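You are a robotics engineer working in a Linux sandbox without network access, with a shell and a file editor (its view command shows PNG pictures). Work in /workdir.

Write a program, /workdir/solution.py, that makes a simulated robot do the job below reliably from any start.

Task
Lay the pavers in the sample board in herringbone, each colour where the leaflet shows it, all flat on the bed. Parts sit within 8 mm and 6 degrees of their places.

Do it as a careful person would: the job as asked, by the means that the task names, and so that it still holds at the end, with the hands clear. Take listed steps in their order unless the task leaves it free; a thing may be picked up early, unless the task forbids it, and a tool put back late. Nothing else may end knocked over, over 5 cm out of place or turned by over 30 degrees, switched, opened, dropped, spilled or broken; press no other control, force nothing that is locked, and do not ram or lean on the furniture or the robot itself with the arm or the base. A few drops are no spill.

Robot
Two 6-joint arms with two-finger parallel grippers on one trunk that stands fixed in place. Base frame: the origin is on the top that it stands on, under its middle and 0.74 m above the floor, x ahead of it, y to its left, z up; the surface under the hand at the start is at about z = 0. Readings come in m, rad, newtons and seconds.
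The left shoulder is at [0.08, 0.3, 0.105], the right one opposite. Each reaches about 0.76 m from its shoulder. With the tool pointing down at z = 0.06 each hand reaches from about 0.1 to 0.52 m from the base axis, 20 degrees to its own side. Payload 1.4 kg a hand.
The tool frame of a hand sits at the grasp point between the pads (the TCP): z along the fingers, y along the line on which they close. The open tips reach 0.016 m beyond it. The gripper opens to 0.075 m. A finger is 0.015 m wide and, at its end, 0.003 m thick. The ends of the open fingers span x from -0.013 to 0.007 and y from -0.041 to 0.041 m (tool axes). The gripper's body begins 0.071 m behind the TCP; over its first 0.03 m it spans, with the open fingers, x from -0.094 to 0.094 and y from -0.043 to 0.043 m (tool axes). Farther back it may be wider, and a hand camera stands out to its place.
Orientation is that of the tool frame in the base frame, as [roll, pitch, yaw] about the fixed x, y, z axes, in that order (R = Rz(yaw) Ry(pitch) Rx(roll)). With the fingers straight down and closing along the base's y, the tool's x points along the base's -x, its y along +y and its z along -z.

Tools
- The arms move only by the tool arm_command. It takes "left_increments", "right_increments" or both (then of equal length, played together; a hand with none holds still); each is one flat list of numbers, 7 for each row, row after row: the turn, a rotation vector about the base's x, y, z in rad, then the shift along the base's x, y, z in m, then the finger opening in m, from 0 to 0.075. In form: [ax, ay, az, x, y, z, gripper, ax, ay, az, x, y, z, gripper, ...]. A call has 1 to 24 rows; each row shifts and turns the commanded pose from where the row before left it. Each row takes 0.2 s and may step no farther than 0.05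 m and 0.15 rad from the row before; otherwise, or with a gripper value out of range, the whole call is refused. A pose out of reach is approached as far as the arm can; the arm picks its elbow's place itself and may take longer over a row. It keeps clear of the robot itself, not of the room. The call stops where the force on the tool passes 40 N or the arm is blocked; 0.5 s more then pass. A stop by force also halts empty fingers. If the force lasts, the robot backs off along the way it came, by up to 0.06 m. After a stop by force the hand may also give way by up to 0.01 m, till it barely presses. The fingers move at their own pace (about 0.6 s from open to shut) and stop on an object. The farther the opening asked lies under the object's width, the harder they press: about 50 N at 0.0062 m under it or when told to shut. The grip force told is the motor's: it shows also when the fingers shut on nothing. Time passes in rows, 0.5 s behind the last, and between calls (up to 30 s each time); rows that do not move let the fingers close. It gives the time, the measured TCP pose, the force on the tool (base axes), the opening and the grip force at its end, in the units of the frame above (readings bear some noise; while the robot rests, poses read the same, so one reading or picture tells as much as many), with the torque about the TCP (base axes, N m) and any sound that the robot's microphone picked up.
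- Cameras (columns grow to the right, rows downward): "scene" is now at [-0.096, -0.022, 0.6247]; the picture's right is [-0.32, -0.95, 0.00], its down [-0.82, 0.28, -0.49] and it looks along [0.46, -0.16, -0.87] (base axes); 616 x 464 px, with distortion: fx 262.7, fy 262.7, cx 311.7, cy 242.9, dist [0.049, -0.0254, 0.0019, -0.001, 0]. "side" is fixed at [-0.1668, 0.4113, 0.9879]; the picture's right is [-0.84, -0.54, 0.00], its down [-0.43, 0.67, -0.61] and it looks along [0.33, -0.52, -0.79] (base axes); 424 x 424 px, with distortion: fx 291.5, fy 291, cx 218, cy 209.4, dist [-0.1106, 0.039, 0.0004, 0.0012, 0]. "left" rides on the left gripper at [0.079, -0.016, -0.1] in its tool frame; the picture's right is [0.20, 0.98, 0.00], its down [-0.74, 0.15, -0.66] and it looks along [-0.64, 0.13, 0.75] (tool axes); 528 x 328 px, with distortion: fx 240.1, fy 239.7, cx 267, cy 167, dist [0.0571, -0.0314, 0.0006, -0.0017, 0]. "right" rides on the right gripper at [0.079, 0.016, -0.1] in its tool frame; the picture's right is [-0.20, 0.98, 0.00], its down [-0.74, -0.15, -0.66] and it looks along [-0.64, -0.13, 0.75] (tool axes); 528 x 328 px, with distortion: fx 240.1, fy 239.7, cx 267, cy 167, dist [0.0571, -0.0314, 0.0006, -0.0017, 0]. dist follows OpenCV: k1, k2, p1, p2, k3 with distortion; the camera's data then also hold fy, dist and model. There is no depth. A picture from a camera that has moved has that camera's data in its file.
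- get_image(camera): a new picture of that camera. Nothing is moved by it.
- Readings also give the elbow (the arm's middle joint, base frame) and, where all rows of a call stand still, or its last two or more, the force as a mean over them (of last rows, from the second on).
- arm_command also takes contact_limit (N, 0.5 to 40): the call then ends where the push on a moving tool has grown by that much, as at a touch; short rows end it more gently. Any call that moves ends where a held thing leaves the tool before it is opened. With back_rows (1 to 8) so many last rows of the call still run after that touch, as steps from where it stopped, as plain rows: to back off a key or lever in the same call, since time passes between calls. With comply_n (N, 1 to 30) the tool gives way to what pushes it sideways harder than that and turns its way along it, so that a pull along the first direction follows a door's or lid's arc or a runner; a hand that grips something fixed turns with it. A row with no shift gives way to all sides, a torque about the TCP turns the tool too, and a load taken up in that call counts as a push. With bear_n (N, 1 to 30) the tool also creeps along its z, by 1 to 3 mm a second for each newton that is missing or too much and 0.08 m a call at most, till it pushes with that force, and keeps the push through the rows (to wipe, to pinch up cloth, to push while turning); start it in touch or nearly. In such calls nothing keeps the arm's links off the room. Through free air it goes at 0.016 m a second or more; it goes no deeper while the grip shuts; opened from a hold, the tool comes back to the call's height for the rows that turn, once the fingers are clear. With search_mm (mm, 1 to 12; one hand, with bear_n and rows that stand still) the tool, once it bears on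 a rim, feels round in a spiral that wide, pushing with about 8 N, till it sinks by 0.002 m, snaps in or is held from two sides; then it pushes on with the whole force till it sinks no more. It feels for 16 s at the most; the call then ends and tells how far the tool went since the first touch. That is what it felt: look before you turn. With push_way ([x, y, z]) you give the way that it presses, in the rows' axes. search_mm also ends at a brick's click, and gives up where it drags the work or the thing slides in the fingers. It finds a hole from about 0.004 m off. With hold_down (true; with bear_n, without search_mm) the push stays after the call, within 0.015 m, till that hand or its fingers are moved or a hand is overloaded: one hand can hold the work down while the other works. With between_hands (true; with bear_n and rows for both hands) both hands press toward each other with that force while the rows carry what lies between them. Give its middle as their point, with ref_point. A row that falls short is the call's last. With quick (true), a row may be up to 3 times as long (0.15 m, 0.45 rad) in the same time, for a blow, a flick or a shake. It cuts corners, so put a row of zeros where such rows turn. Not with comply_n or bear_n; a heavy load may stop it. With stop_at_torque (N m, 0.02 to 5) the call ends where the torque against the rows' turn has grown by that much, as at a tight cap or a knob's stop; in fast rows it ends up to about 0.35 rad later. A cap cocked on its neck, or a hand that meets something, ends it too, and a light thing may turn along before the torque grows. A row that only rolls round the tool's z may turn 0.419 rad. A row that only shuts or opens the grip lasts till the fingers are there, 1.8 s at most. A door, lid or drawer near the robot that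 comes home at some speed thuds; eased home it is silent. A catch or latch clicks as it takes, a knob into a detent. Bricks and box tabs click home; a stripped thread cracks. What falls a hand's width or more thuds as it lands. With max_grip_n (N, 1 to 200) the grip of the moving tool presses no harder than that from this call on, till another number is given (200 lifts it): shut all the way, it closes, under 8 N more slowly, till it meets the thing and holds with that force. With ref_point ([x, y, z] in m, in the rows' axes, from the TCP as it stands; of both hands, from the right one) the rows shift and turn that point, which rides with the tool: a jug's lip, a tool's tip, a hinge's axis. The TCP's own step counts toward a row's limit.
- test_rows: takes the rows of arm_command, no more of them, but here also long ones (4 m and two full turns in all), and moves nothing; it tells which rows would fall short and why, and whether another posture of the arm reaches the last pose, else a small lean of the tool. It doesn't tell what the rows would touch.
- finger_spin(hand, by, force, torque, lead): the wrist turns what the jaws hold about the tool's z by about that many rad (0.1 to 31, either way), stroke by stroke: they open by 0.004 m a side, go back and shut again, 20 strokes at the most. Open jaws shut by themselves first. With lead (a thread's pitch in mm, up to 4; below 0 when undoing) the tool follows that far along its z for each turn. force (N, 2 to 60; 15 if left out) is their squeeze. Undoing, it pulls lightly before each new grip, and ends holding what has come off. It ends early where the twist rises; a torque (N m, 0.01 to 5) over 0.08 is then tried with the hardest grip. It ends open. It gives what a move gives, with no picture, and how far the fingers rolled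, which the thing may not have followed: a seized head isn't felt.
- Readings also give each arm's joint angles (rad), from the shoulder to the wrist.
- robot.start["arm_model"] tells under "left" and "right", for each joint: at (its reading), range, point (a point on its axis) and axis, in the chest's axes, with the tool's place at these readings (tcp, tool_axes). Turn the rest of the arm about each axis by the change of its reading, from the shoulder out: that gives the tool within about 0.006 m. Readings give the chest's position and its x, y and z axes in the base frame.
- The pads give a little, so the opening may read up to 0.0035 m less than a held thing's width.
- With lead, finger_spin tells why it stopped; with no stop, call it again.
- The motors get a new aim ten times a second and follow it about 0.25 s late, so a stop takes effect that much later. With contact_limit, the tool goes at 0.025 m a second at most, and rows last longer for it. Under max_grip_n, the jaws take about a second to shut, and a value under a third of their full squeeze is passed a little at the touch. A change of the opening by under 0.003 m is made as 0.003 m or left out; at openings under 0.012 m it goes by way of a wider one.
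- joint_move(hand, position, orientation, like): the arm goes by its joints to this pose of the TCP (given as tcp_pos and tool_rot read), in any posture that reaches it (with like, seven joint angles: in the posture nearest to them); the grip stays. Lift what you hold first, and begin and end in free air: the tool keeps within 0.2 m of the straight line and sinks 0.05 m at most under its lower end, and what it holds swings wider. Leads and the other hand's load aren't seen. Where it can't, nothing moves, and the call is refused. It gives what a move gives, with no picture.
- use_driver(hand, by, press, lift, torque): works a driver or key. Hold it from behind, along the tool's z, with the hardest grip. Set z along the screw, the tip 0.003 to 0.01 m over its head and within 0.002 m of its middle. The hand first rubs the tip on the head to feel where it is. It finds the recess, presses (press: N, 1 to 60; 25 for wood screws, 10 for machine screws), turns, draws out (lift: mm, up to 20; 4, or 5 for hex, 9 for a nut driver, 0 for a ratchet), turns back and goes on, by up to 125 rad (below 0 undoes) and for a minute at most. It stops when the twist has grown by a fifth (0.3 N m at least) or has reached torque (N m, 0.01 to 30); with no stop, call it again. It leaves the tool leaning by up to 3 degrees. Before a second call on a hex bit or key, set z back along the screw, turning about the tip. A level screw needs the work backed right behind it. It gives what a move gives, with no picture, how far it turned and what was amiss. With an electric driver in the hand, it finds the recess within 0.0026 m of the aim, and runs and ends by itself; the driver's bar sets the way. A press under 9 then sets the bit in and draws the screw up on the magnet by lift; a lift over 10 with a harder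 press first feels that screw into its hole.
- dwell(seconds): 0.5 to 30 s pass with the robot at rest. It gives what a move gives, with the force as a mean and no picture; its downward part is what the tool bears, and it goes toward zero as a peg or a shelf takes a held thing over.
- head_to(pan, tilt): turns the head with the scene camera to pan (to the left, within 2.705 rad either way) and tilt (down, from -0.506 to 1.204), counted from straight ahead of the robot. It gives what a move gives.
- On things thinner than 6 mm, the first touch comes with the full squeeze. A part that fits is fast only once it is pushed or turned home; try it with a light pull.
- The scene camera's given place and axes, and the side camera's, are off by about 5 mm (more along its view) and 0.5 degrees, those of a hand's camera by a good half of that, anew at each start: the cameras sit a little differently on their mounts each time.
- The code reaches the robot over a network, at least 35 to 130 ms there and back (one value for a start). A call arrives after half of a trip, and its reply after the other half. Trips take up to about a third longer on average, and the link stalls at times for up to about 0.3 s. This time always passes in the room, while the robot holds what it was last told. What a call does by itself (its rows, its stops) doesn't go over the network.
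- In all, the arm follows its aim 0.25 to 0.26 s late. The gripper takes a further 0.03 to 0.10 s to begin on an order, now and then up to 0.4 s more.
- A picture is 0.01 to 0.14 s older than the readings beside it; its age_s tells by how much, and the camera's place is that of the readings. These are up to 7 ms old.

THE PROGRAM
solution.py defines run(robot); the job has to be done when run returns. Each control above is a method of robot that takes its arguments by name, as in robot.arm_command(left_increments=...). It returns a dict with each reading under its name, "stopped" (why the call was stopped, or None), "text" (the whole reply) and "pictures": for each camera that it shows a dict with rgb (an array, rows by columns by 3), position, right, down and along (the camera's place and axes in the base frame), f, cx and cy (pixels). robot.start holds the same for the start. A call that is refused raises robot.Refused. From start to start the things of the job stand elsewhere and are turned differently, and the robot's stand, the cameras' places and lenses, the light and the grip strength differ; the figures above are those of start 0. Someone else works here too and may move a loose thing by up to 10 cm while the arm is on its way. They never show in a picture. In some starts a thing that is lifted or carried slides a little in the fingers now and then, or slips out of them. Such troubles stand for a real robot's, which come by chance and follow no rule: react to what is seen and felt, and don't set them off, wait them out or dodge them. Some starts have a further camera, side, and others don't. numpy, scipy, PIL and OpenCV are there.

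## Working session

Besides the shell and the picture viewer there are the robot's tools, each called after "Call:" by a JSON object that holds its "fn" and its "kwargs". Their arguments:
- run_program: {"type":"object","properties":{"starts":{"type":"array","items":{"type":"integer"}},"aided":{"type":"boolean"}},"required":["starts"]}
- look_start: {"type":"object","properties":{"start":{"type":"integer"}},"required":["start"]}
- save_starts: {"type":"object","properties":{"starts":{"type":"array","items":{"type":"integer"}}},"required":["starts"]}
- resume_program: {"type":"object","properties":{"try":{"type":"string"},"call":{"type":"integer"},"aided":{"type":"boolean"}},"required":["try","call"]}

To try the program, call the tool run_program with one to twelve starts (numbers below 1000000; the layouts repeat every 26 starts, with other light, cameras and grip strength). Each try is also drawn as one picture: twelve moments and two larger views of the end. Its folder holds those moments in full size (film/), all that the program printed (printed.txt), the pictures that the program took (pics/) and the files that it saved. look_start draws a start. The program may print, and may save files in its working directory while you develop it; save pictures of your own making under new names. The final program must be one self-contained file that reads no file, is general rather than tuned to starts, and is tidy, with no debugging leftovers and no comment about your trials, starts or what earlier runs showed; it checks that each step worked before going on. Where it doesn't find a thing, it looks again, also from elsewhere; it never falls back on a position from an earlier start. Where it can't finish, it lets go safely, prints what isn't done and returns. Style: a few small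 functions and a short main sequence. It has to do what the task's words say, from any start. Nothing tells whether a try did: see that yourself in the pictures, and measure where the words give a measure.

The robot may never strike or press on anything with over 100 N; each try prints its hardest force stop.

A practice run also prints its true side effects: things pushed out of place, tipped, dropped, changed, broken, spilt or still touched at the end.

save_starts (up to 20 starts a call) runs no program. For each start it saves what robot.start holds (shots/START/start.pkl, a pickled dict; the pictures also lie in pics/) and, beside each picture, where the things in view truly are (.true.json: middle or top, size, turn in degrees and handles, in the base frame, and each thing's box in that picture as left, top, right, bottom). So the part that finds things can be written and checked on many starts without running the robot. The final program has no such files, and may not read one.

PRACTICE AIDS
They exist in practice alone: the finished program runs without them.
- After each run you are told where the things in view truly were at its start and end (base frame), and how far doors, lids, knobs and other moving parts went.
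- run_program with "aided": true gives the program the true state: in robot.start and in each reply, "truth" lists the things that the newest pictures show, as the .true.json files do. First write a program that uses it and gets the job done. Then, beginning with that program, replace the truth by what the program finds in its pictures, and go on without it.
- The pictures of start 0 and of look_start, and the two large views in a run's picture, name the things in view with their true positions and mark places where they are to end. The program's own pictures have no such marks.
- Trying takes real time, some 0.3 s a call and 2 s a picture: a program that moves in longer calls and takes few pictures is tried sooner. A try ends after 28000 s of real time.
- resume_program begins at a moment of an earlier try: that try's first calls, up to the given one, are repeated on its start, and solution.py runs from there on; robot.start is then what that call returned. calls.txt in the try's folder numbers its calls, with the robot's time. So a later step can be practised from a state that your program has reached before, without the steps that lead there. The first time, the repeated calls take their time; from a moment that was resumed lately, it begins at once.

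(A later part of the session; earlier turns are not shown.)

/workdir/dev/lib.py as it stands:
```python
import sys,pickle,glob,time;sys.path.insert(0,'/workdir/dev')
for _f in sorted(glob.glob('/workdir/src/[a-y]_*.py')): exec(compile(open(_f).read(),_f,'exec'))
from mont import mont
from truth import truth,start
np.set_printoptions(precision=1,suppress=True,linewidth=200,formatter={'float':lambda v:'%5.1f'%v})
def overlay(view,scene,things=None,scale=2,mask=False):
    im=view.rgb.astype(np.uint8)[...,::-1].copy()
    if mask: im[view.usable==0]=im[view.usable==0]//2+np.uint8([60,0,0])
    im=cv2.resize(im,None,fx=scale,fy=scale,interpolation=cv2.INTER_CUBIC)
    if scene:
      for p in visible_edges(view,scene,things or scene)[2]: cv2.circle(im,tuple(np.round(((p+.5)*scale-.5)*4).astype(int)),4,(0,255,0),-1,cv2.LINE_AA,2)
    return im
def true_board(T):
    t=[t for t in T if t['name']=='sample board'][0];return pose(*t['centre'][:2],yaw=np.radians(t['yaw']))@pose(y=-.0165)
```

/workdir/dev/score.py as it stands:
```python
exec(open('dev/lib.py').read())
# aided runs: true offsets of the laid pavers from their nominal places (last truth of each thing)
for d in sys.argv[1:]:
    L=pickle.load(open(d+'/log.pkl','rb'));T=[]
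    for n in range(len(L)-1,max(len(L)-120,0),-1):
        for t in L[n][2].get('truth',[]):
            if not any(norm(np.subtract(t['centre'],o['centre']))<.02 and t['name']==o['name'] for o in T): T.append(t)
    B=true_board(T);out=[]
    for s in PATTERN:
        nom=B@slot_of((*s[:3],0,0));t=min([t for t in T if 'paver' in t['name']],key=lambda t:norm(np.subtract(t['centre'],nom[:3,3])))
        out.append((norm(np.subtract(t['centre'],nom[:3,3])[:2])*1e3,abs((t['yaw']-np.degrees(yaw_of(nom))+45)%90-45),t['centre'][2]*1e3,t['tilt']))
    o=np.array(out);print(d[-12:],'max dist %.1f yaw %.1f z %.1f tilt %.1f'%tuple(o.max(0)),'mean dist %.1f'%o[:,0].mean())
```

Call:
{"fn": "run_program", "kwargs": {"starts": [300,301,302,303,304,305,306,307,308,309,310,311], "aided": true}}

```text
start 300: the program ran to its end; ended at 1122 s after 830 calls; force stops 0; side effects: none; picture: runs/029_start300/film.png
truly, at the start (base frame, m): sample board middle [0.388, 0.086, 0.013], turned -96.0 degrees; clay paver middle [0.496, 0.475, 0.013], turned -102.0 degrees; clay paver middle [0.371, -0.213, 0.013], turned 177.0 degrees; clay paver middle [0.305, 0.628, 0.013], turned -142.0 degrees; clay paver middle [0.463, -0.14, 0.013], turned 3.0 degrees; clay paver middle [0.124, 0.456, 0.013], turned -178.0 degrees; clay paver middle [0.328, -0.14, 0.013], turned -3.0 degrees; clay paver middle [0.247, 0.387, 0.013], turned 49.0 degrees; clay paver middle [0.313, -0.352, 0.013], turned -51.0 degrees; clay paver middle [0.484, 0.36, 0.013], turned -14.0 degrees; clay paver middle [0.57, -0.264, 0.013], turned 130.0 degrees; half paver middle [0.143, 0.154, 0.013], turned -2.0 degrees; half paver middle [0.113, -0.094, 0.013], turned 141.0 degrees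; half paver middle [0.544, 0.595, 0.013], turned -48.0 degrees; half paver middle [0.487, -0.418, 0.013], turned -45.0 degrees; leaflet middle [0.679, 0.099, 0.133], turned -93.0 degrees
truly, at the end (base frame, m): sample board middle [0.388, 0.086, 0.013], turned -96.0 degrees; clay paver middle [0.445, 0.031, 0.025], turned 84.0 degrees; clay paver middle [0.305, 0.198, 0.025], turned 83.0 degrees; clay paver middle [0.399, 0.086, 0.025], turned 85.0 degrees; clay paver middle [0.284, -0.008, 0.025], turned 85.0 degrees; clay paver middle [0.353, 0.143, 0.025], turned 85.0 degrees; clay paver middle [0.412, -0.044, 0.025], turned -6.0 degrees; clay paver middle [0.386, 0.217, 0.025], turned -6.0 degrees; clay paver middle [0.364, 0.011, 0.025], turned -5.0 degrees; clay paver middle [0.431, 0.16, 0.025], turned -6.0 degrees; clay paver middle [0.318, 0.067, 0.025], turned -5.0 degrees; half paver middle [0.451, 0.107, 0.025], turned 84.0 degrees; half paver middle [0.462, 0.208, 0.025], turned 83.0 degrees; half paver middle [0.333, -0.038, 0.025], turned 175.0 degrees; half paver middle [0.296, 0.121, 0.025], turned 175.0 degrees
cpu 69; 24:survey 14 + 0; 275:slid [ -4.6  -0.8]; 515:END -28; 625:pick failed; 630:recover True; 651:STOP  the held thing left the tool; the commanded pose is now the; 651:heard thud; 656:recover True; 677:slid [  5.3  -6.4]; 679:slid [ -3.1  -2.3]; 679:lower: lost 0.0494; 679:insert False; 710:push; 735:recover True

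start 301: the program ran to its end; ended at 1138 s after 838 calls; force stops 0; side effects: none; picture: runs/029_start301/film.png
truly, at the start (base frame, m): sample board middle [0.375, 0.015, 0.013], turned -87.0 degrees; clay paver middle [0.319, 0.29, 0.013], turned 47.0 degrees; clay paver middle [0.299, -0.289, 0.013], turned 13.0 degrees; clay paver middle [0.183, 0.425, 0.013], turned 24.0 degrees; clay paver middle [0.143, -0.042, 0.013], turned -104.0 degrees; clay paver middle [0.554, 0.351, 0.013], turned 170.0 degrees; clay paver middle [0.387, -0.466, 0.013], turned 35.0 degrees; clay paver middle [0.393, 0.51, 0.013], turned 125.0 degrees; clay paver middle [0.172, -0.263, 0.013], turned 137.0 degrees; clay paver middle [0.444, 0.258, 0.013], turned -1.0 degrees; clay paver middle [0.433, -0.295, 0.013], turned 41.0 degrees; half paver middle [0.152, 0.217, 0.013], turned 8.0 degrees; half paver middle [0.17, -0.408, 0.013], turned 29.0 degrees; half paver middle [0.385, 0.398, 0.013], turned 122.0 degrees; half paver middle [0.57, -0.358, 0.013], turned 175.0 degrees; leaflet middle [0.646, 0.053, 0.133], turned -85.0 degrees
truly, at the end (base frame, m): sample board middle [0.375, 0.015, 0.013], turned -87.0 degrees; clay paver middle [0.386, 0.017, 0.025], turned -88.0 degrees; clay paver middle [0.279, 0.115, 0.025], turned 93.0 degrees; clay paver middle [0.286, -0.092, 0.025], turned 92.0 degrees; clay paver middle [0.44, -0.029, 0.025], turned -87.0 degrees; clay paver middle [0.332, 0.067, 0.025], turned 93.0 degrees; clay paver middle [0.417, -0.111, 0.025], turned 3.0 degrees; clay paver middle [0.354, 0.144, 0.025], turned 3.0 degrees; clay paver middle [0.311, -0.012, 0.025], turned -178.0 degrees; clay paver middle [0.407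, 0.096, 0.025], turned 3.0 degrees; clay paver middle [0.365, -0.061, 0.025], turned 2.0 degrees; half paver middle [0.282, 0.036, 0.025], turned -178.0 degrees; half paver middle [0.436, 0.047, 0.025], turned -88.0 degrees; half paver middle [0.432, 0.148, 0.025], turned 2.0 degrees; half paver middle [0.338, -0.116, 0.025], turned -177.0 degrees
cpu 107; 24:survey 14 + 0; 490:not seated; 510:recover True; 658:insert False

start 302: the program ran to its end; ended at 1079 s after 795 calls; force stops 0; side effects: none; picture: runs/029_start302/film.png
truly, at the start (base frame, m): sample board middle [0.342, 0.209, 0.013], turned -92.0 degrees; clay paver middle [0.332, 0.463, 0.013], turned -108.0 degrees; clay paver middle [0.127, 0.074, 0.013], turned 47.0 degrees; clay paver middle [0.126, 0.494, 0.013], turned -169.0 degrees; clay paver middle [0.29, -0.292, 0.013], turned -63.0 degrees; clay paver middle [0.384, 0.612, 0.013], turned 93.0 degrees; clay paver middle [0.169, -0.117, 0.013], turned 90.0 degrees; clay paver middle [0.256, 0.662, 0.013], turned -152.0 degrees; clay paver middle [0.416, -0.222, 0.013], turned -98.0 degrees; clay paver middle [0.464, 0.505, 0.013], turned 3.0 degrees; clay paver middle [0.531, -0.148, 0.013], turned 45.0 degrees; half paver middle [0.138, 0.177, 0.013], turned 90.0 degrees; half paver middle [0.393, -0.084, 0.013], turned -161.0 degrees; half paver middle [0.484, 0.658, 0.013], turned 77.0 degrees; half paver middle [0.532, -0.262, 0.013], turned -19.0 degrees
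truly, at the end (base frame, m): sample board middle [0.342, 0.209, 0.013], turned -92.0 degrees; clay paver middle [0.352, 0.211, 0.025], turned 88.0 degrees; clay paver middle [0.253, 0.316, 0.025], turned 89.0 degrees; clay paver middle [0.402, 0.158, 0.025], turned 88.0 degrees; clay paver middle [0.245, 0.109, 0.025], turned 88.0 degrees; clay paver middle [0.302, 0.264, 0.025], turned -92.0 degrees; clay paver middle [0.331, 0.339, 0.025], turned 179.0 degrees; clay paver middle [0.373, 0.079, 0.025], turned 178.0 degrees; clay paver middle [0.325, 0.131, 0.025], turned 178.0 degrees; clay paver middle [0.38, 0.287, 0.025], turned -2.0 degrees; clay paver middle [0.274, 0.185, 0.025], turned 178.0 degrees; half paver middle [0.406, 0.235, 0.025], turned -2.0 degrees; half paver middle [0.409, 0.336, 0.025], turned -92.0 degrees; half paver middle [0.297, 0.082, 0.025], turned -2.0 degrees; half paver middle [0.25, 0.24, 0.025], turned -1.0 degrees
cpu 62; 24:survey 14 + 0; 82:pick failed; 87:recover True; 672:push; 698:recover True

start 303: the program ran to its end; ended at 1140 s after 869 calls; force stops 0; side effects: none; picture: runs/029_start303/film.png
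truly, at the start (base frame, m): sample board middle [0.381, 0.088, 0.013], turned -86.0 degrees; clay paver middle [0.179, 0.358, 0.013], turned -166.0 degrees; clay paver middle [0.392, -0.277, 0.013], turned 87.0 degrees; clay paver middle [0.235, 0.456, 0.013], turned -177.0 degrees; clay paver middle [0.431, -0.139, 0.013], turned -1.0 degrees; clay paver middle [0.557, 0.439, 0.013], turned -71.0 degrees; clay paver middle [0.124, 0.017, 0.013], turned 39.0 degrees; clay paver middle [0.333, 0.362, 0.013], turned 167.0 degrees; clay paver middle [0.492, -0.397, 0.013], turned -172.0 degrees; clay paver middle [0.48, 0.327, 0.013], turned 2.0 degrees; clay paver middle [0.551, -0.285, 0.013], turned 35.0 degrees; half paver middle [0.367, 0.447, 0.013], turned -164.0 degrees; half paver middle [0.187, -0.192, 0.013], turned -178.0 degrees; half paver middle [0.453, 0.48, 0.013], turned 158.0 degrees; half paver middle [0.301, -0.184, 0.013], turned -97.0 degrees; leaflet middle [0.671, 0.036, 0.133], turned -85.0 degrees
truly, at the end (base frame, m): sample board middle [0.381, 0.088, 0.013], turned -86.0 degrees; clay paver middle [0.295, -0.022, 0.025], turned -86.0 degrees; clay paver middle [0.391, 0.088, 0.025], turned -86.0 degrees; clay paver middle [0.447, 0.043, 0.025], turned 94.0 degrees; clay paver middle [0.333, 0.139, 0.025], turned -86.0 degrees; clay paver middle [0.28, 0.185, 0.025], turned 94.0 degrees; clay paver middle [0.315, 0.057, 0.025], turned 5.0 degrees; clay paver middle [0.356, 0.217, 0.025], turned -176.0 degrees; clay paver middle [0.424, -0.039, 0.025], turned -176.0 degrees; clay paver middle [0.407, 0.166, 0.025], turned 4.0 degrees; clay paver middle [0.371, 0.01, 0.025], turned 5.0 degrees; half paver middle [0.435, 0.223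, 0.025], turned 94.0 degrees; half paver middle [0.348, -0.043, 0.025], turned 94.0 degrees; half paver middle [0.442, 0.119, 0.025], turned 3.0 degrees; half paver middle [0.285, 0.108, 0.025], turned -86.0 degrees
cpu 78; 24:survey 13 + 0; 482:push; 503:recover True; 731:insert False; 780:survey 0 + 13; 788:search 1

start 304: the program ran to its end; ended at 989 s after 759 calls; force stops 0; side effects: none; picture: runs/029_start304/film.png
truly, at the start (base frame, m): sample board middle [0.307, 0.134, 0.013], turned -88.0 degrees; clay paver middle [0.52, 0.521, 0.013], turned 26.0 degrees; clay paver middle [0.176, -0.178, 0.013], turned 171.0 degrees; clay paver middle [0.074, 0.489, 0.013], turned -157.0 degrees; clay paver middle [0.427, -0.091, 0.013], turned -7.0 degrees; clay paver middle [0.144, 0.617, 0.013], turned 168.0 degrees; clay paver middle [0.24, -0.095, 0.013], turned 1.0 degrees; clay paver middle [0.256, 0.451, 0.013], turned 81.0 degrees; clay paver middle [0.323, -0.272, 0.013], turned 163.0 degrees; clay paver middle [0.365, 0.378, 0.013], turned -32.0 degrees; clay paver middle [0.434, -0.174, 0.013], turned -11.0 degrees; half paver middle [0.03, 0.106, 0.013], turned -44.0 degrees; half paver middle [0.112, -0.055, 0.013], turned -13.0 degrees; half paver middle [0.393, 0.471, 0.013], turned -99.0 degrees; half paver middle [0.608, -0.244, 0.013], turned -177.0 degrees; leaflet middle [0.634, 0.159, 0.133], turned -88.0 degrees
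truly, at the end (base frame, m): sample board middle [0.307, 0.134, 0.013], turned -88.0 degrees; clay paver middle [0.265, 0.186, 0.025], turned -87.0 degrees; clay paver middle [0.209, 0.235, 0.025], turned 92.0 degrees; clay paver middle [0.318, 0.136, 0.025], turned 92.0 degrees; clay paver middle [0.217, 0.03, 0.025], turned 92.0 degrees; clay paver middle [0.37, 0.085, 0.025], turned -88.0 degrees; clay paver middle [0.34, 0.213, 0.025], turned 2.0 degrees; clay paver middle [0.285, 0.263, 0.025], turned 2.0 degrees; clay paver middle [0.24, 0.108, 0.025], turned -179.0 degrees; clay paver middle [0.347, 0.007, 0.025], turned 2.0 degrees; clay paver middle [0.293, 0.056, 0.025], turned 2.0 degrees; half paver middle [0.212, 0.157, 0.025], turned 92.0 degrees; half paver middle [0.368, 0.162, 0.025], turned 92.0 degrees; half paver middle [0.362, 0.265, 0.025], turned -177.0 degrees; half paver middle [0.268, 0.005, 0.025], turned -88.0 degrees
cpu 91; 24:survey 14 + 0; 43:slid [ -3.2  -1.6]; 86:slid [ -5.1  -1.7]; 255:pick failed; 263:recover True; 639:push; 659:recover True

start 305: the program ran to its end; ended at 1236 s after 948 calls; force stops 0; side effects: none; picture: runs/029_start305/film.png
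truly, at the start (base frame, m): sample board middle [0.386, -0.017, 0.013], turned -89.0 degrees; clay paver middle [0.148, 0.17, 0.013], turned -174.0 degrees; clay paver middle [0.042, -0.12, 0.013], turned 121.0 degrees; clay paver middle [0.292, 0.531, 0.013], turned 179.0 degrees; clay paver middle [0.436, -0.242, 0.013], turned 11.0 degrees; clay paver middle [0.191, 0.38, 0.013], turned -1.0 degrees; clay paver middle [0.272, -0.31, 0.013], turned 29.0 degrees; clay paver middle [0.569, 0.496, 0.013], turned -15.0 degrees; clay paver middle [0.168, -0.431, 0.013], turned 71.0 degrees; clay paver middle [0.594, 0.277, 0.013], turned 14.0 degrees; clay paver middle [0.42, -0.348, 0.013], turned -16.0 degrees; half paver middle [0.181, -0.02, 0.013], turned -81.0 degrees; half paver middle [0.109, 0.03, 0.013], turned 1.0 degrees; half paver middle [0.309, 0.249, 0.013], turned 51.0 degrees; half paver middle [0.488, -0.48, 0.013], turned -152.0 degrees; leaflet middle [0.655, -0.09, 0.133], turned -91.0 degrees
truly, at the end (base frame, m): sample board middle [0.386, -0.017, 0.013], turned -89.0 degrees; clay paver middle [0.343, 0.037, 0.025], turned 91.0 degrees; clay paver middle [0.294, -0.123, 0.025], turned -89.0 degrees; clay paver middle [0.396, -0.017, 0.025], turned 91.0 degrees; clay paver middle [0.448, -0.064, 0.025], turned 91.0 degrees; clay paver middle [0.291, 0.085, 0.025], turned -89.0 degrees; clay paver middle [0.419, 0.061, 0.025], turned 1.0 degrees; clay paver middle [0.317, -0.043, 0.025], turned 1.0 degrees; clay paver middle [0.425, -0.146, 0.025], turned -179.0 degrees; clay paver middle [0.373, -0.094, 0.025], turned -178.0 degrees; clay paver middle [0.367, 0.113, 0.025], turned 1.0 degrees; half paver middle [0.446, 0.112, 0.025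], turned -179.0 degrees; half paver middle [0.345, -0.147, 0.025], turned -89.0 degrees; half paver middle [0.447, 0.012, 0.025], turned 1.0 degrees; half paver middle [0.291, 0.006, 0.025], turned -89.0 degrees
cpu 79; 24:survey 14 + 0; 210:slid [ -6.4  -2.1]; 302:STOP  the held thing left the tool; the commanded pose is now the; 307:recover True; 376:slid [ -5.7  -1.9]; 428:slid [ -3.6  -1.0]; 525:STOP  the held thing left the tool; the commanded pose is now the; 530:recover True; 574:END -28; 657:push; 682:recover True; 709:slid [ -4.2  -0.4]; 832:insert False; 868:refused; 893:slid [ -6.0  -1.2]

start 306: the program ran to its end; ended at 1191 s after 923 calls; force stops 0; side effects: none; picture: runs/029_start306/film.png
truly, at the start (base frame, m): sample board middle [0.369, 0.311, 0.013], turned -95.0 degrees; clay paver middle [0.336, 0.572, 0.013], turned -48.0 degrees; clay paver middle [0.622, -0.048, 0.013], turned 81.0 degrees; clay paver middle [0.425, 0.719, 0.013], turned -4.0 degrees; clay paver middle [0.433, 0.073, 0.013], turned -167.0 degrees; clay paver middle [0.555, 0.673, 0.013], turned -68.0 degrees; clay paver middle [0.186, 0.01, 0.013], turned -71.0 degrees; clay paver middle [0.188, 0.641, 0.013], turned -80.0 degrees; clay paver middle [0.154, -0.155, 0.013], turned 9.0 degrees; clay paver middle [0.456, 0.561, 0.013], turned 1.0 degrees; clay paver middle [0.457, -0.093, 0.013], turned 74.0 degrees; half paver middle [0.127, 0.454, 0.013], turned 17.0 degrees; half paver middle [0.148, 0.212, 0.013], turned 159.0 degrees; half paver middle [0.244, 0.768, 0.013], turned -178.0 degrees; half paver middle [0.337, -0.226, 0.013], turned 53.0 degrees
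truly, at the end (base frame, m): sample board middle [0.369, 0.311, 0.013], turned -95.0 degrees; clay paver middle [0.426, 0.253, 0.025], turned 85.0 degrees; clay paver middle [0.266, 0.216, 0.025], turned 85.0 degrees; clay paver middle [0.334, 0.368, 0.025], turned -96.0 degrees; clay paver middle [0.38, 0.308, 0.025], turned 85.0 degrees; clay paver middle [0.287, 0.419, 0.025], turned 85.0 degrees; clay paver middle [0.365, 0.441, 0.025], turned -6.0 degrees; clay paver middle [0.412, 0.382, 0.025], turned 174.0 degrees; clay paver middle [0.348, 0.234, 0.025], turned -6.0 degrees; clay paver middle [0.393, 0.179, 0.025], turned -6.0 degrees; clay paver middle [0.299, 0.291, 0.025], turned -5.0 degrees; half paver middle [0.433, 0.329, 0.025], turned -95.0 degrees; half paver middle [0.317, 0.186, 0.025], turned -96.0 degrees; half paver middle [0.442, 0.432, 0.025], turned 171.0 degrees; half paver middle [0.279, 0.344, 0.025], turned -95.0 degrees
cpu 81; 24:survey 14 + 0; 377:END 28; 469:push; 491:recover True; 558:pick failed; 563:recover True; 821:push; 846:recover True; 848:END -28

start 307: the program ran to its end; ended at 1067 s after 815 calls; force stops 0; side effects: none; picture: runs/029_start307/film.png
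truly, at the start (base frame, m): sample board middle [0.364, 0.2, 0.013], turned -90.0 degrees; clay paver middle [0.336, 0.427, 0.013], turned -2.0 degrees; clay paver middle [0.344, -0.147, 0.013], turned -15.0 degrees; clay paver middle [0.182, 0.433, 0.013], turned -14.0 degrees; clay paver middle [0.545, -0.195, 0.013], turned 15.0 degrees; clay paver middle [0.476, 0.57, 0.013], turned -4.0 degrees; clay paver middle [0.284, -0.043, 0.013], turned -26.0 degrees; clay paver middle [0.205, 0.594, 0.013], turned 88.0 degrees; clay paver middle [0.136, -0.115, 0.013], turned 177.0 degrees; clay paver middle [0.474, 0.459, 0.013], turned 49.0 degrees; clay paver middle [0.476, -0.064, 0.013], turned 140.0 degrees; half paver middle [0.139, 0.192, 0.013], turned 23.0 degrees; half paver middle [0.153, 0.015, 0.013], turned -114.0 degrees; half paver middle [0.411, 0.711, 0.013], turned 159.0 degrees; half paver middle [0.37, -0.235, 0.013], turned 26.0 degrees
truly, at the end (base frame, m): sample board middle [0.364, 0.2, 0.013], turned -90.0 degrees; clay paver middle [0.426, 0.149, 0.025], turned -90.0 degrees; clay paver middle [0.269, 0.302, 0.025], turned -90.0 degrees; clay paver middle [0.374, 0.201, 0.025], turned -90.0 degrees; clay paver middle [0.27, 0.096, 0.025], turned 91.0 degrees; clay paver middle [0.323, 0.254, 0.025], turned -89.0 degrees; clay paver middle [0.4, 0.071, 0.025], turned -1.0 degrees; clay paver middle [0.399, 0.278, 0.025], turned 0.0 degrees; clay paver middle [0.348, 0.33, 0.025], turned 180.0 degrees; clay paver middle [0.348, 0.123, 0.025], turned 0.0 degrees; clay paver middle [0.297, 0.174, 0.025], turned 0.0 degrees; half paver middle [0.27, 0.226, 0.025], turned -90.0 degrees; half paver middle [0.426, 0.33, 0.025], turned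 -91.0 degrees; half paver middle [0.325, 0.072, 0.025], turned -1.0 degrees; half paver middle [0.426, 0.227, 0.025], turned -90.0 degrees
cpu 64; 24:survey 14 + 0; 272:slid [ -7.0  -2.4]; 401:slid [ -3.6  -0.6]; 445:slid [ -4.1  -1.4]; 619:slid [ -5.9  -1.0]; 685:push; 707:recover True

start 308: the program ran to its end; ended at 1010 s after 803 calls; force stops 0; side effects: none; picture: runs/029_start308/film.png
truly, at the start (base frame, m): sample board middle [0.383, 0.113, 0.013], turned -91.0 degrees; clay paver middle [0.306, 0.384, 0.013], turned 25.0 degrees; clay paver middle [0.26, -0.19, 0.013], turned -86.0 degrees; clay paver middle [0.18, 0.561, 0.013], turned 173.0 degrees; clay paver middle [0.599, -0.233, 0.013], turned 53.0 degrees; clay paver middle [0.573, 0.444, 0.013], turned 19.0 degrees; clay paver middle [0.157, 0.015, 0.013], turned 85.0 degrees; clay paver middle [0.382, 0.571, 0.013], turned -21.0 degrees; clay paver middle [0.277, -0.294, 0.013], turned -7.0 degrees; clay paver middle [0.441, 0.368, 0.013], turned -16.0 degrees; clay paver middle [0.445, -0.232, 0.013], turned 5.0 degrees; half paver middle [0.135, 0.152, 0.013], turned 19.0 degrees; half paver middle [0.187, -0.167, 0.013], turned 4.0 degrees; half paver middle [0.197, 0.451, 0.013], turned 129.0 degrees; half paver middle [0.442, -0.338, 0.013], turned 144.0 degrees; leaflet middle [0.676, 0.172, 0.133], turned -93.0 degrees
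truly, at the end (base frame, m): sample board middle [0.383, 0.113, 0.013], turned -91.0 degrees; clay paver middle [0.393, 0.114, 0.025], turned -91.0 degrees; clay paver middle [0.342, 0.167, 0.025], turned -91.0 degrees; clay paver middle [0.445, 0.064, 0.025], turned 89.0 degrees; clay paver middle [0.287, 0.01, 0.025], turned 89.0 degrees; clay paver middle [0.292, 0.217, 0.025], turned -91.0 degrees; clay paver middle [0.369, 0.243, 0.025], turned 179.0 degrees; clay paver middle [0.366, 0.034, 0.025], turned 0.0 degrees; clay paver middle [0.314, 0.088, 0.025], turned -1.0 degrees; clay paver middle [0.419, 0.191, 0.025], turned 0.0 degrees; clay paver middle [0.415, -0.018, 0.025], turned -1.0 degrees; half paver middle [0.338, -0.016, 0.025], turned -91.0 degrees; half paver middle [0.446, 0.14, 0.025], turned -1.0 degrees; half paver middle [0.448, 0.241, 0.025], turned -91.0 degrees; half paver middle [0.291, 0.14, 0.025], turned 179.0 degrees
cpu 72; 24:survey 14 + 0; 458:push; 477:recover True; 737:push; 760:recover True

start 309: the program ran to its end; ended at 1254 s after 983 calls; force stops 0; side effects: none; picture: runs/029_start309/film.png
truly, at the start (base frame, m): sample board middle [0.397, -0.214, 0.013], turned -96.0 degrees; clay paver middle [0.064, 0.145, 0.013], turned -154.0 degrees; clay paver middle [0.268, -0.518, 0.013], turned 4.0 degrees; clay paver middle [0.313, 0.27, 0.013], turned 45.0 degrees; clay paver middle [0.492, -0.73, 0.013], turned 53.0 degrees; clay paver middle [0.349, 0.015, 0.013], turned -179.0 degrees; clay paver middle [0.307, -0.445, 0.013], turned 3.0 degrees; clay paver middle [0.168, 0.021, 0.013], turned -153.0 degrees; clay paver middle [0.127, -0.586, 0.013], turned 53.0 degrees;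 clay paver middle [0.341, 0.128, 0.013], turned 33.0 degrees; clay paver middle [0.439, -0.553, 0.013], turned 36.0 degrees; half paver middle [0.125, -0.168, 0.013], turned -102.0 degrees; half paver middle [0.194, -0.377, 0.013], turned -98.0 degrees; half paver middle [0.556, 0.205, 0.013], turned -102.0 degrees; half paver middle [0.261, -0.684, 0.013], turned 74.0 degrees; box of joint sand middle [0.718, 0.36, 0.085], turned -81.0 degrees
truly, at the end (base frame, m): sample board middle [0.397, -0.214, 0.013], turned -96.0 degrees; clay paver middle [0.314, -0.1, 0.025], turned -96.0 degrees; clay paver middle [0.454, -0.267, 0.025], turned -97.0 degrees; clay paver middle [0.362, -0.158, 0.025], turned -99.0 degrees; clay paver middle [0.292, -0.305, 0.025], turned -96.0 degrees; clay paver middle [0.408, -0.212, 0.025], turned -98.0 degrees; clay paver middle [0.419, -0.345, 0.025], turned -6.0 degrees; clay paver middle [0.443, -0.138, 0.025], turned 174.0 degrees; clay paver middle [0.393, -0.082, 0.025], turned 174.0 degrees; clay paver middle [0.328, -0.233, 0.025], turned -6.0 degrees; clay paver middle [0.374, -0.289, 0.025], turned 174.0 degrees; half paver middle [0.341, -0.336, 0.025], turned 82.0 degrees; half paver middle [0.463, -0.191, 0.025], turned -96.0 degrees; half paver middle [0.306, -0.179, 0.025], turned 83.0 degrees; half paver middle [0.469, -0.09, 0.025], turned 84.0 degrees
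cpu 107; 24:survey 14 + 0; 225:STOP  the held thing left the tool; the commanded pose is now the; 234:recover True; 393:STOP  the held thing left the tool; the commanded pose is now the; 398:recover True; 451:slid [ -5.5  -2.0]; 482:END -28; 532:slid [ -5.0  -1.4]; 671:slid [ -6.7  -3.2]; 673:STOP  the held thing left the tool; the commanded pose is now the; 678:nudge; 706:recover True; 749:slid [ -4.2   2.1]; 877:push; 900:recover True; 902:push; 924:recover True; 952:slid [ -7.1  -1.3]

start 310: the program ran to its end; ended at 1022 s after 800 calls; force stops 0; side effects: none; picture: runs/029_start310/film.png
truly, at the start (base frame, m): sample board middle [0.307, -0.311, 0.013], turned 177.0 degrees; clay paver middle [-0.004, -0.104, 0.013], turned 155.0 degrees; clay paver middle [0.077, -0.642, 0.013], turned -101.0 degrees; clay paver middle [0.442, -0.084, 0.013], turned -134.0 degrees; clay paver middle [0.442, -0.537, 0.013], turned 6.0 degrees; clay paver middle [0.14, -0.004, 0.013], turned -82.0 degrees; clay paver middle [0.229, -0.537, 0.013], turned 8.0 degrees; clay paver middle [0.278, 0.025, 0.013], turned 2.0 degrees; clay paver middle [0.196, -0.749, 0.013], turned -141.0 degrees; clay paver middle [0.504, 0.185, 0.013], turned -74.0 degrees; clay paver middle [0.378, -0.701, 0.013], turned -173.0 degrees; half paver middle [0.235, -0.103, 0.013], turned 68.0 degrees; half paver middle [0.267, -0.625, 0.013], turned 131.0 degrees; half paver middle [0.437, 0.013, 0.013], turned -92.0 degrees; half paver middle [0.431, -0.792, 0.013], turned 15.0 degrees; leaflet middle [0.625, -0.26, 0.133], turned -93.0 degrees
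truly, at the end (base frame, m): sample board middle [0.307, -0.311, 0.013], turned 177.0 degrees; clay paver middle [0.209, -0.212, 0.025], turned 177.0 degrees; clay paver middle [0.255, -0.37, 0.025], turned -3.0 degrees; clay paver middle [0.364, -0.273, 0.025], turned 178.0 degrees; clay paver middle [0.414, -0.223, 0.025], turned -3.0 degrees; clay paver middle [0.309, -0.323, 0.025], turned 176.0 degrees; clay paver middle [0.384, -0.351, 0.025], turned -94.0 degrees; clay paver middle [0.439, -0.3, 0.025], turned -93.0 degrees; clay paver middle [0.176, -0.34, 0.025], turned 87.0 degrees; clay paver middle [0.287, -0.243, 0.025], turned 88.0 degrees; clay paver middle [0.234, -0.291, 0.025], turned -93.0 degrees; half paver middle [0.433, -0.379, 0.025], turned -93.0 degrees; half paver middle [0.331, -0.375, 0.025], turned 86.0 degrees; half paver middle [0.338, -0.218, 0.025], turned -92.0 degrees; half paver middle [0.18, -0.264, 0.025], turned 177.0 degrees
cpu 62; 24:survey 14 + 0; 619:push; 644:recover True

start 311: the program ran to its end; ended at 1200 s after 907 calls; force stops 0; side effects: none; picture: runs/029_start311/film.png
truly, at the start (base frame, m): sample board middle [0.364, -0.251, 0.013], turned -86.0 degrees; clay paver middle [0.382, 0.016, 0.013], turned -28.0 degrees; clay paver middle [0.128, -0.465, 0.013], turned 29.0 degrees; clay paver middle [0.067, -0.12, 0.013], turned -79.0 degrees; clay paver middle [0.495, -0.52, 0.013], turned -170.0 degrees; clay paver middle [0.39, 0.244, 0.013], turned -113.0 degrees; clay paver middle [0.259, -0.518, 0.013], turned 20.0 degrees; clay paver middle [0.372, 0.118, 0.013], turned 4.0 degrees; clay paver middle [0.244, -0.668, 0.013], turned 138.0 degrees; clay paver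 middle [0.21, 0.193, 0.013], turned 157.0 degrees; clay paver middle [0.617, -0.607, 0.013], turned 68.0 degrees; half paver middle [0.237, 0.012, 0.013], turned 6.0 degrees; half paver middle [0.157, -0.215, 0.013], turned -25.0 degrees; half paver middle [0.573, 0.129, 0.013], turned -176.0 degrees; half paver middle [0.483, -0.647, 0.013], turned 5.0 degrees; leaflet middle [0.669, -0.149, 0.133], turned -93.0 degrees
truly, at the end (base frame, m): sample board middle [0.364, -0.251, 0.013], turned -86.0 degrees; clay paver middle [0.429, -0.298, 0.025], turned 94.0 degrees; clay paver middle [0.318, -0.202, 0.025], turned -86.0 degrees; clay paver middle [0.279, -0.359, 0.025], turned 94.0 degrees; clay paver middle [0.375, -0.251, 0.025], turned 94.0 degrees; clay paver middle [0.263, -0.155, 0.025], turned 94.0 degrees; clay paver middle [0.341, -0.122, 0.025], turned 4.0 degrees; clay paver middle [0.407, -0.376, 0.025], turned 4.0 degrees; clay paver middle [0.392, -0.173, 0.025], turned -176.0 degrees; clay paver middle [0.353, -0.329, 0.025], turned -176.0 degrees; clay paver middle [0.3, -0.28, 0.025], turned 4.0 degrees; half paver middle [0.416, -0.12, 0.025], turned 94.0 degrees; half paver middle [0.423, -0.222, 0.025], turned -86.0 degrees; half paver middle [0.27, -0.23, 0.025], turned 4.0 degrees; half paver middle [0.331, -0.381, 0.025], turned -86.0 degrees
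cpu 78; 24:survey 14 + 0; 545:push; 575:recover True; 577:push; 598:recover True; 738:push; 768:recover True; 822:refused
```

```bash
cd /workdir; python dev/score.py runs/029_start3*
```

```text
029_start300 max dist 3.8 yaw 1.0 z 25.0 tilt 0.0 mean dist 1.5
029_start301 max dist 4.8 yaw 1.0 z 25.0 tilt 0.0 mean dist 2.8
029_start302 max dist 3.1 yaw 1.0 z 25.0 tilt 0.0 mean dist 1.9
029_start303 max dist 4.6 yaw 1.0 z 25.0 tilt 0.0 mean dist 1.6
029_start304 max dist 3.3 yaw 1.0 z 25.0 tilt 0.0 mean dist 1.5
029_start305 max dist 3.9 yaw 1.0 z 25.0 tilt 0.0 mean dist 1.6
029_start306 max dist 4.9 yaw 4.0 z 25.0 tilt 0.0 mean dist 2.2
029_start307 max dist 4.0 yaw 1.0 z 25.0 tilt 0.0 mean dist 1.3
029_start308 max dist 4.3 yaw 1.0 z 25.0 tilt 0.0 mean dist 1.5
029_start309 max dist 5.3 yaw 3.0 z 25.0 tilt 0.0 mean dist 2.5
029_start310 max dist 4.1 yaw 1.0 z 25.0 tilt 0.0 mean dist 2.1
029_start311 max dist 3.1 yaw 0.0 z 25.0 tilt 0.0 mean dist 2.0
```

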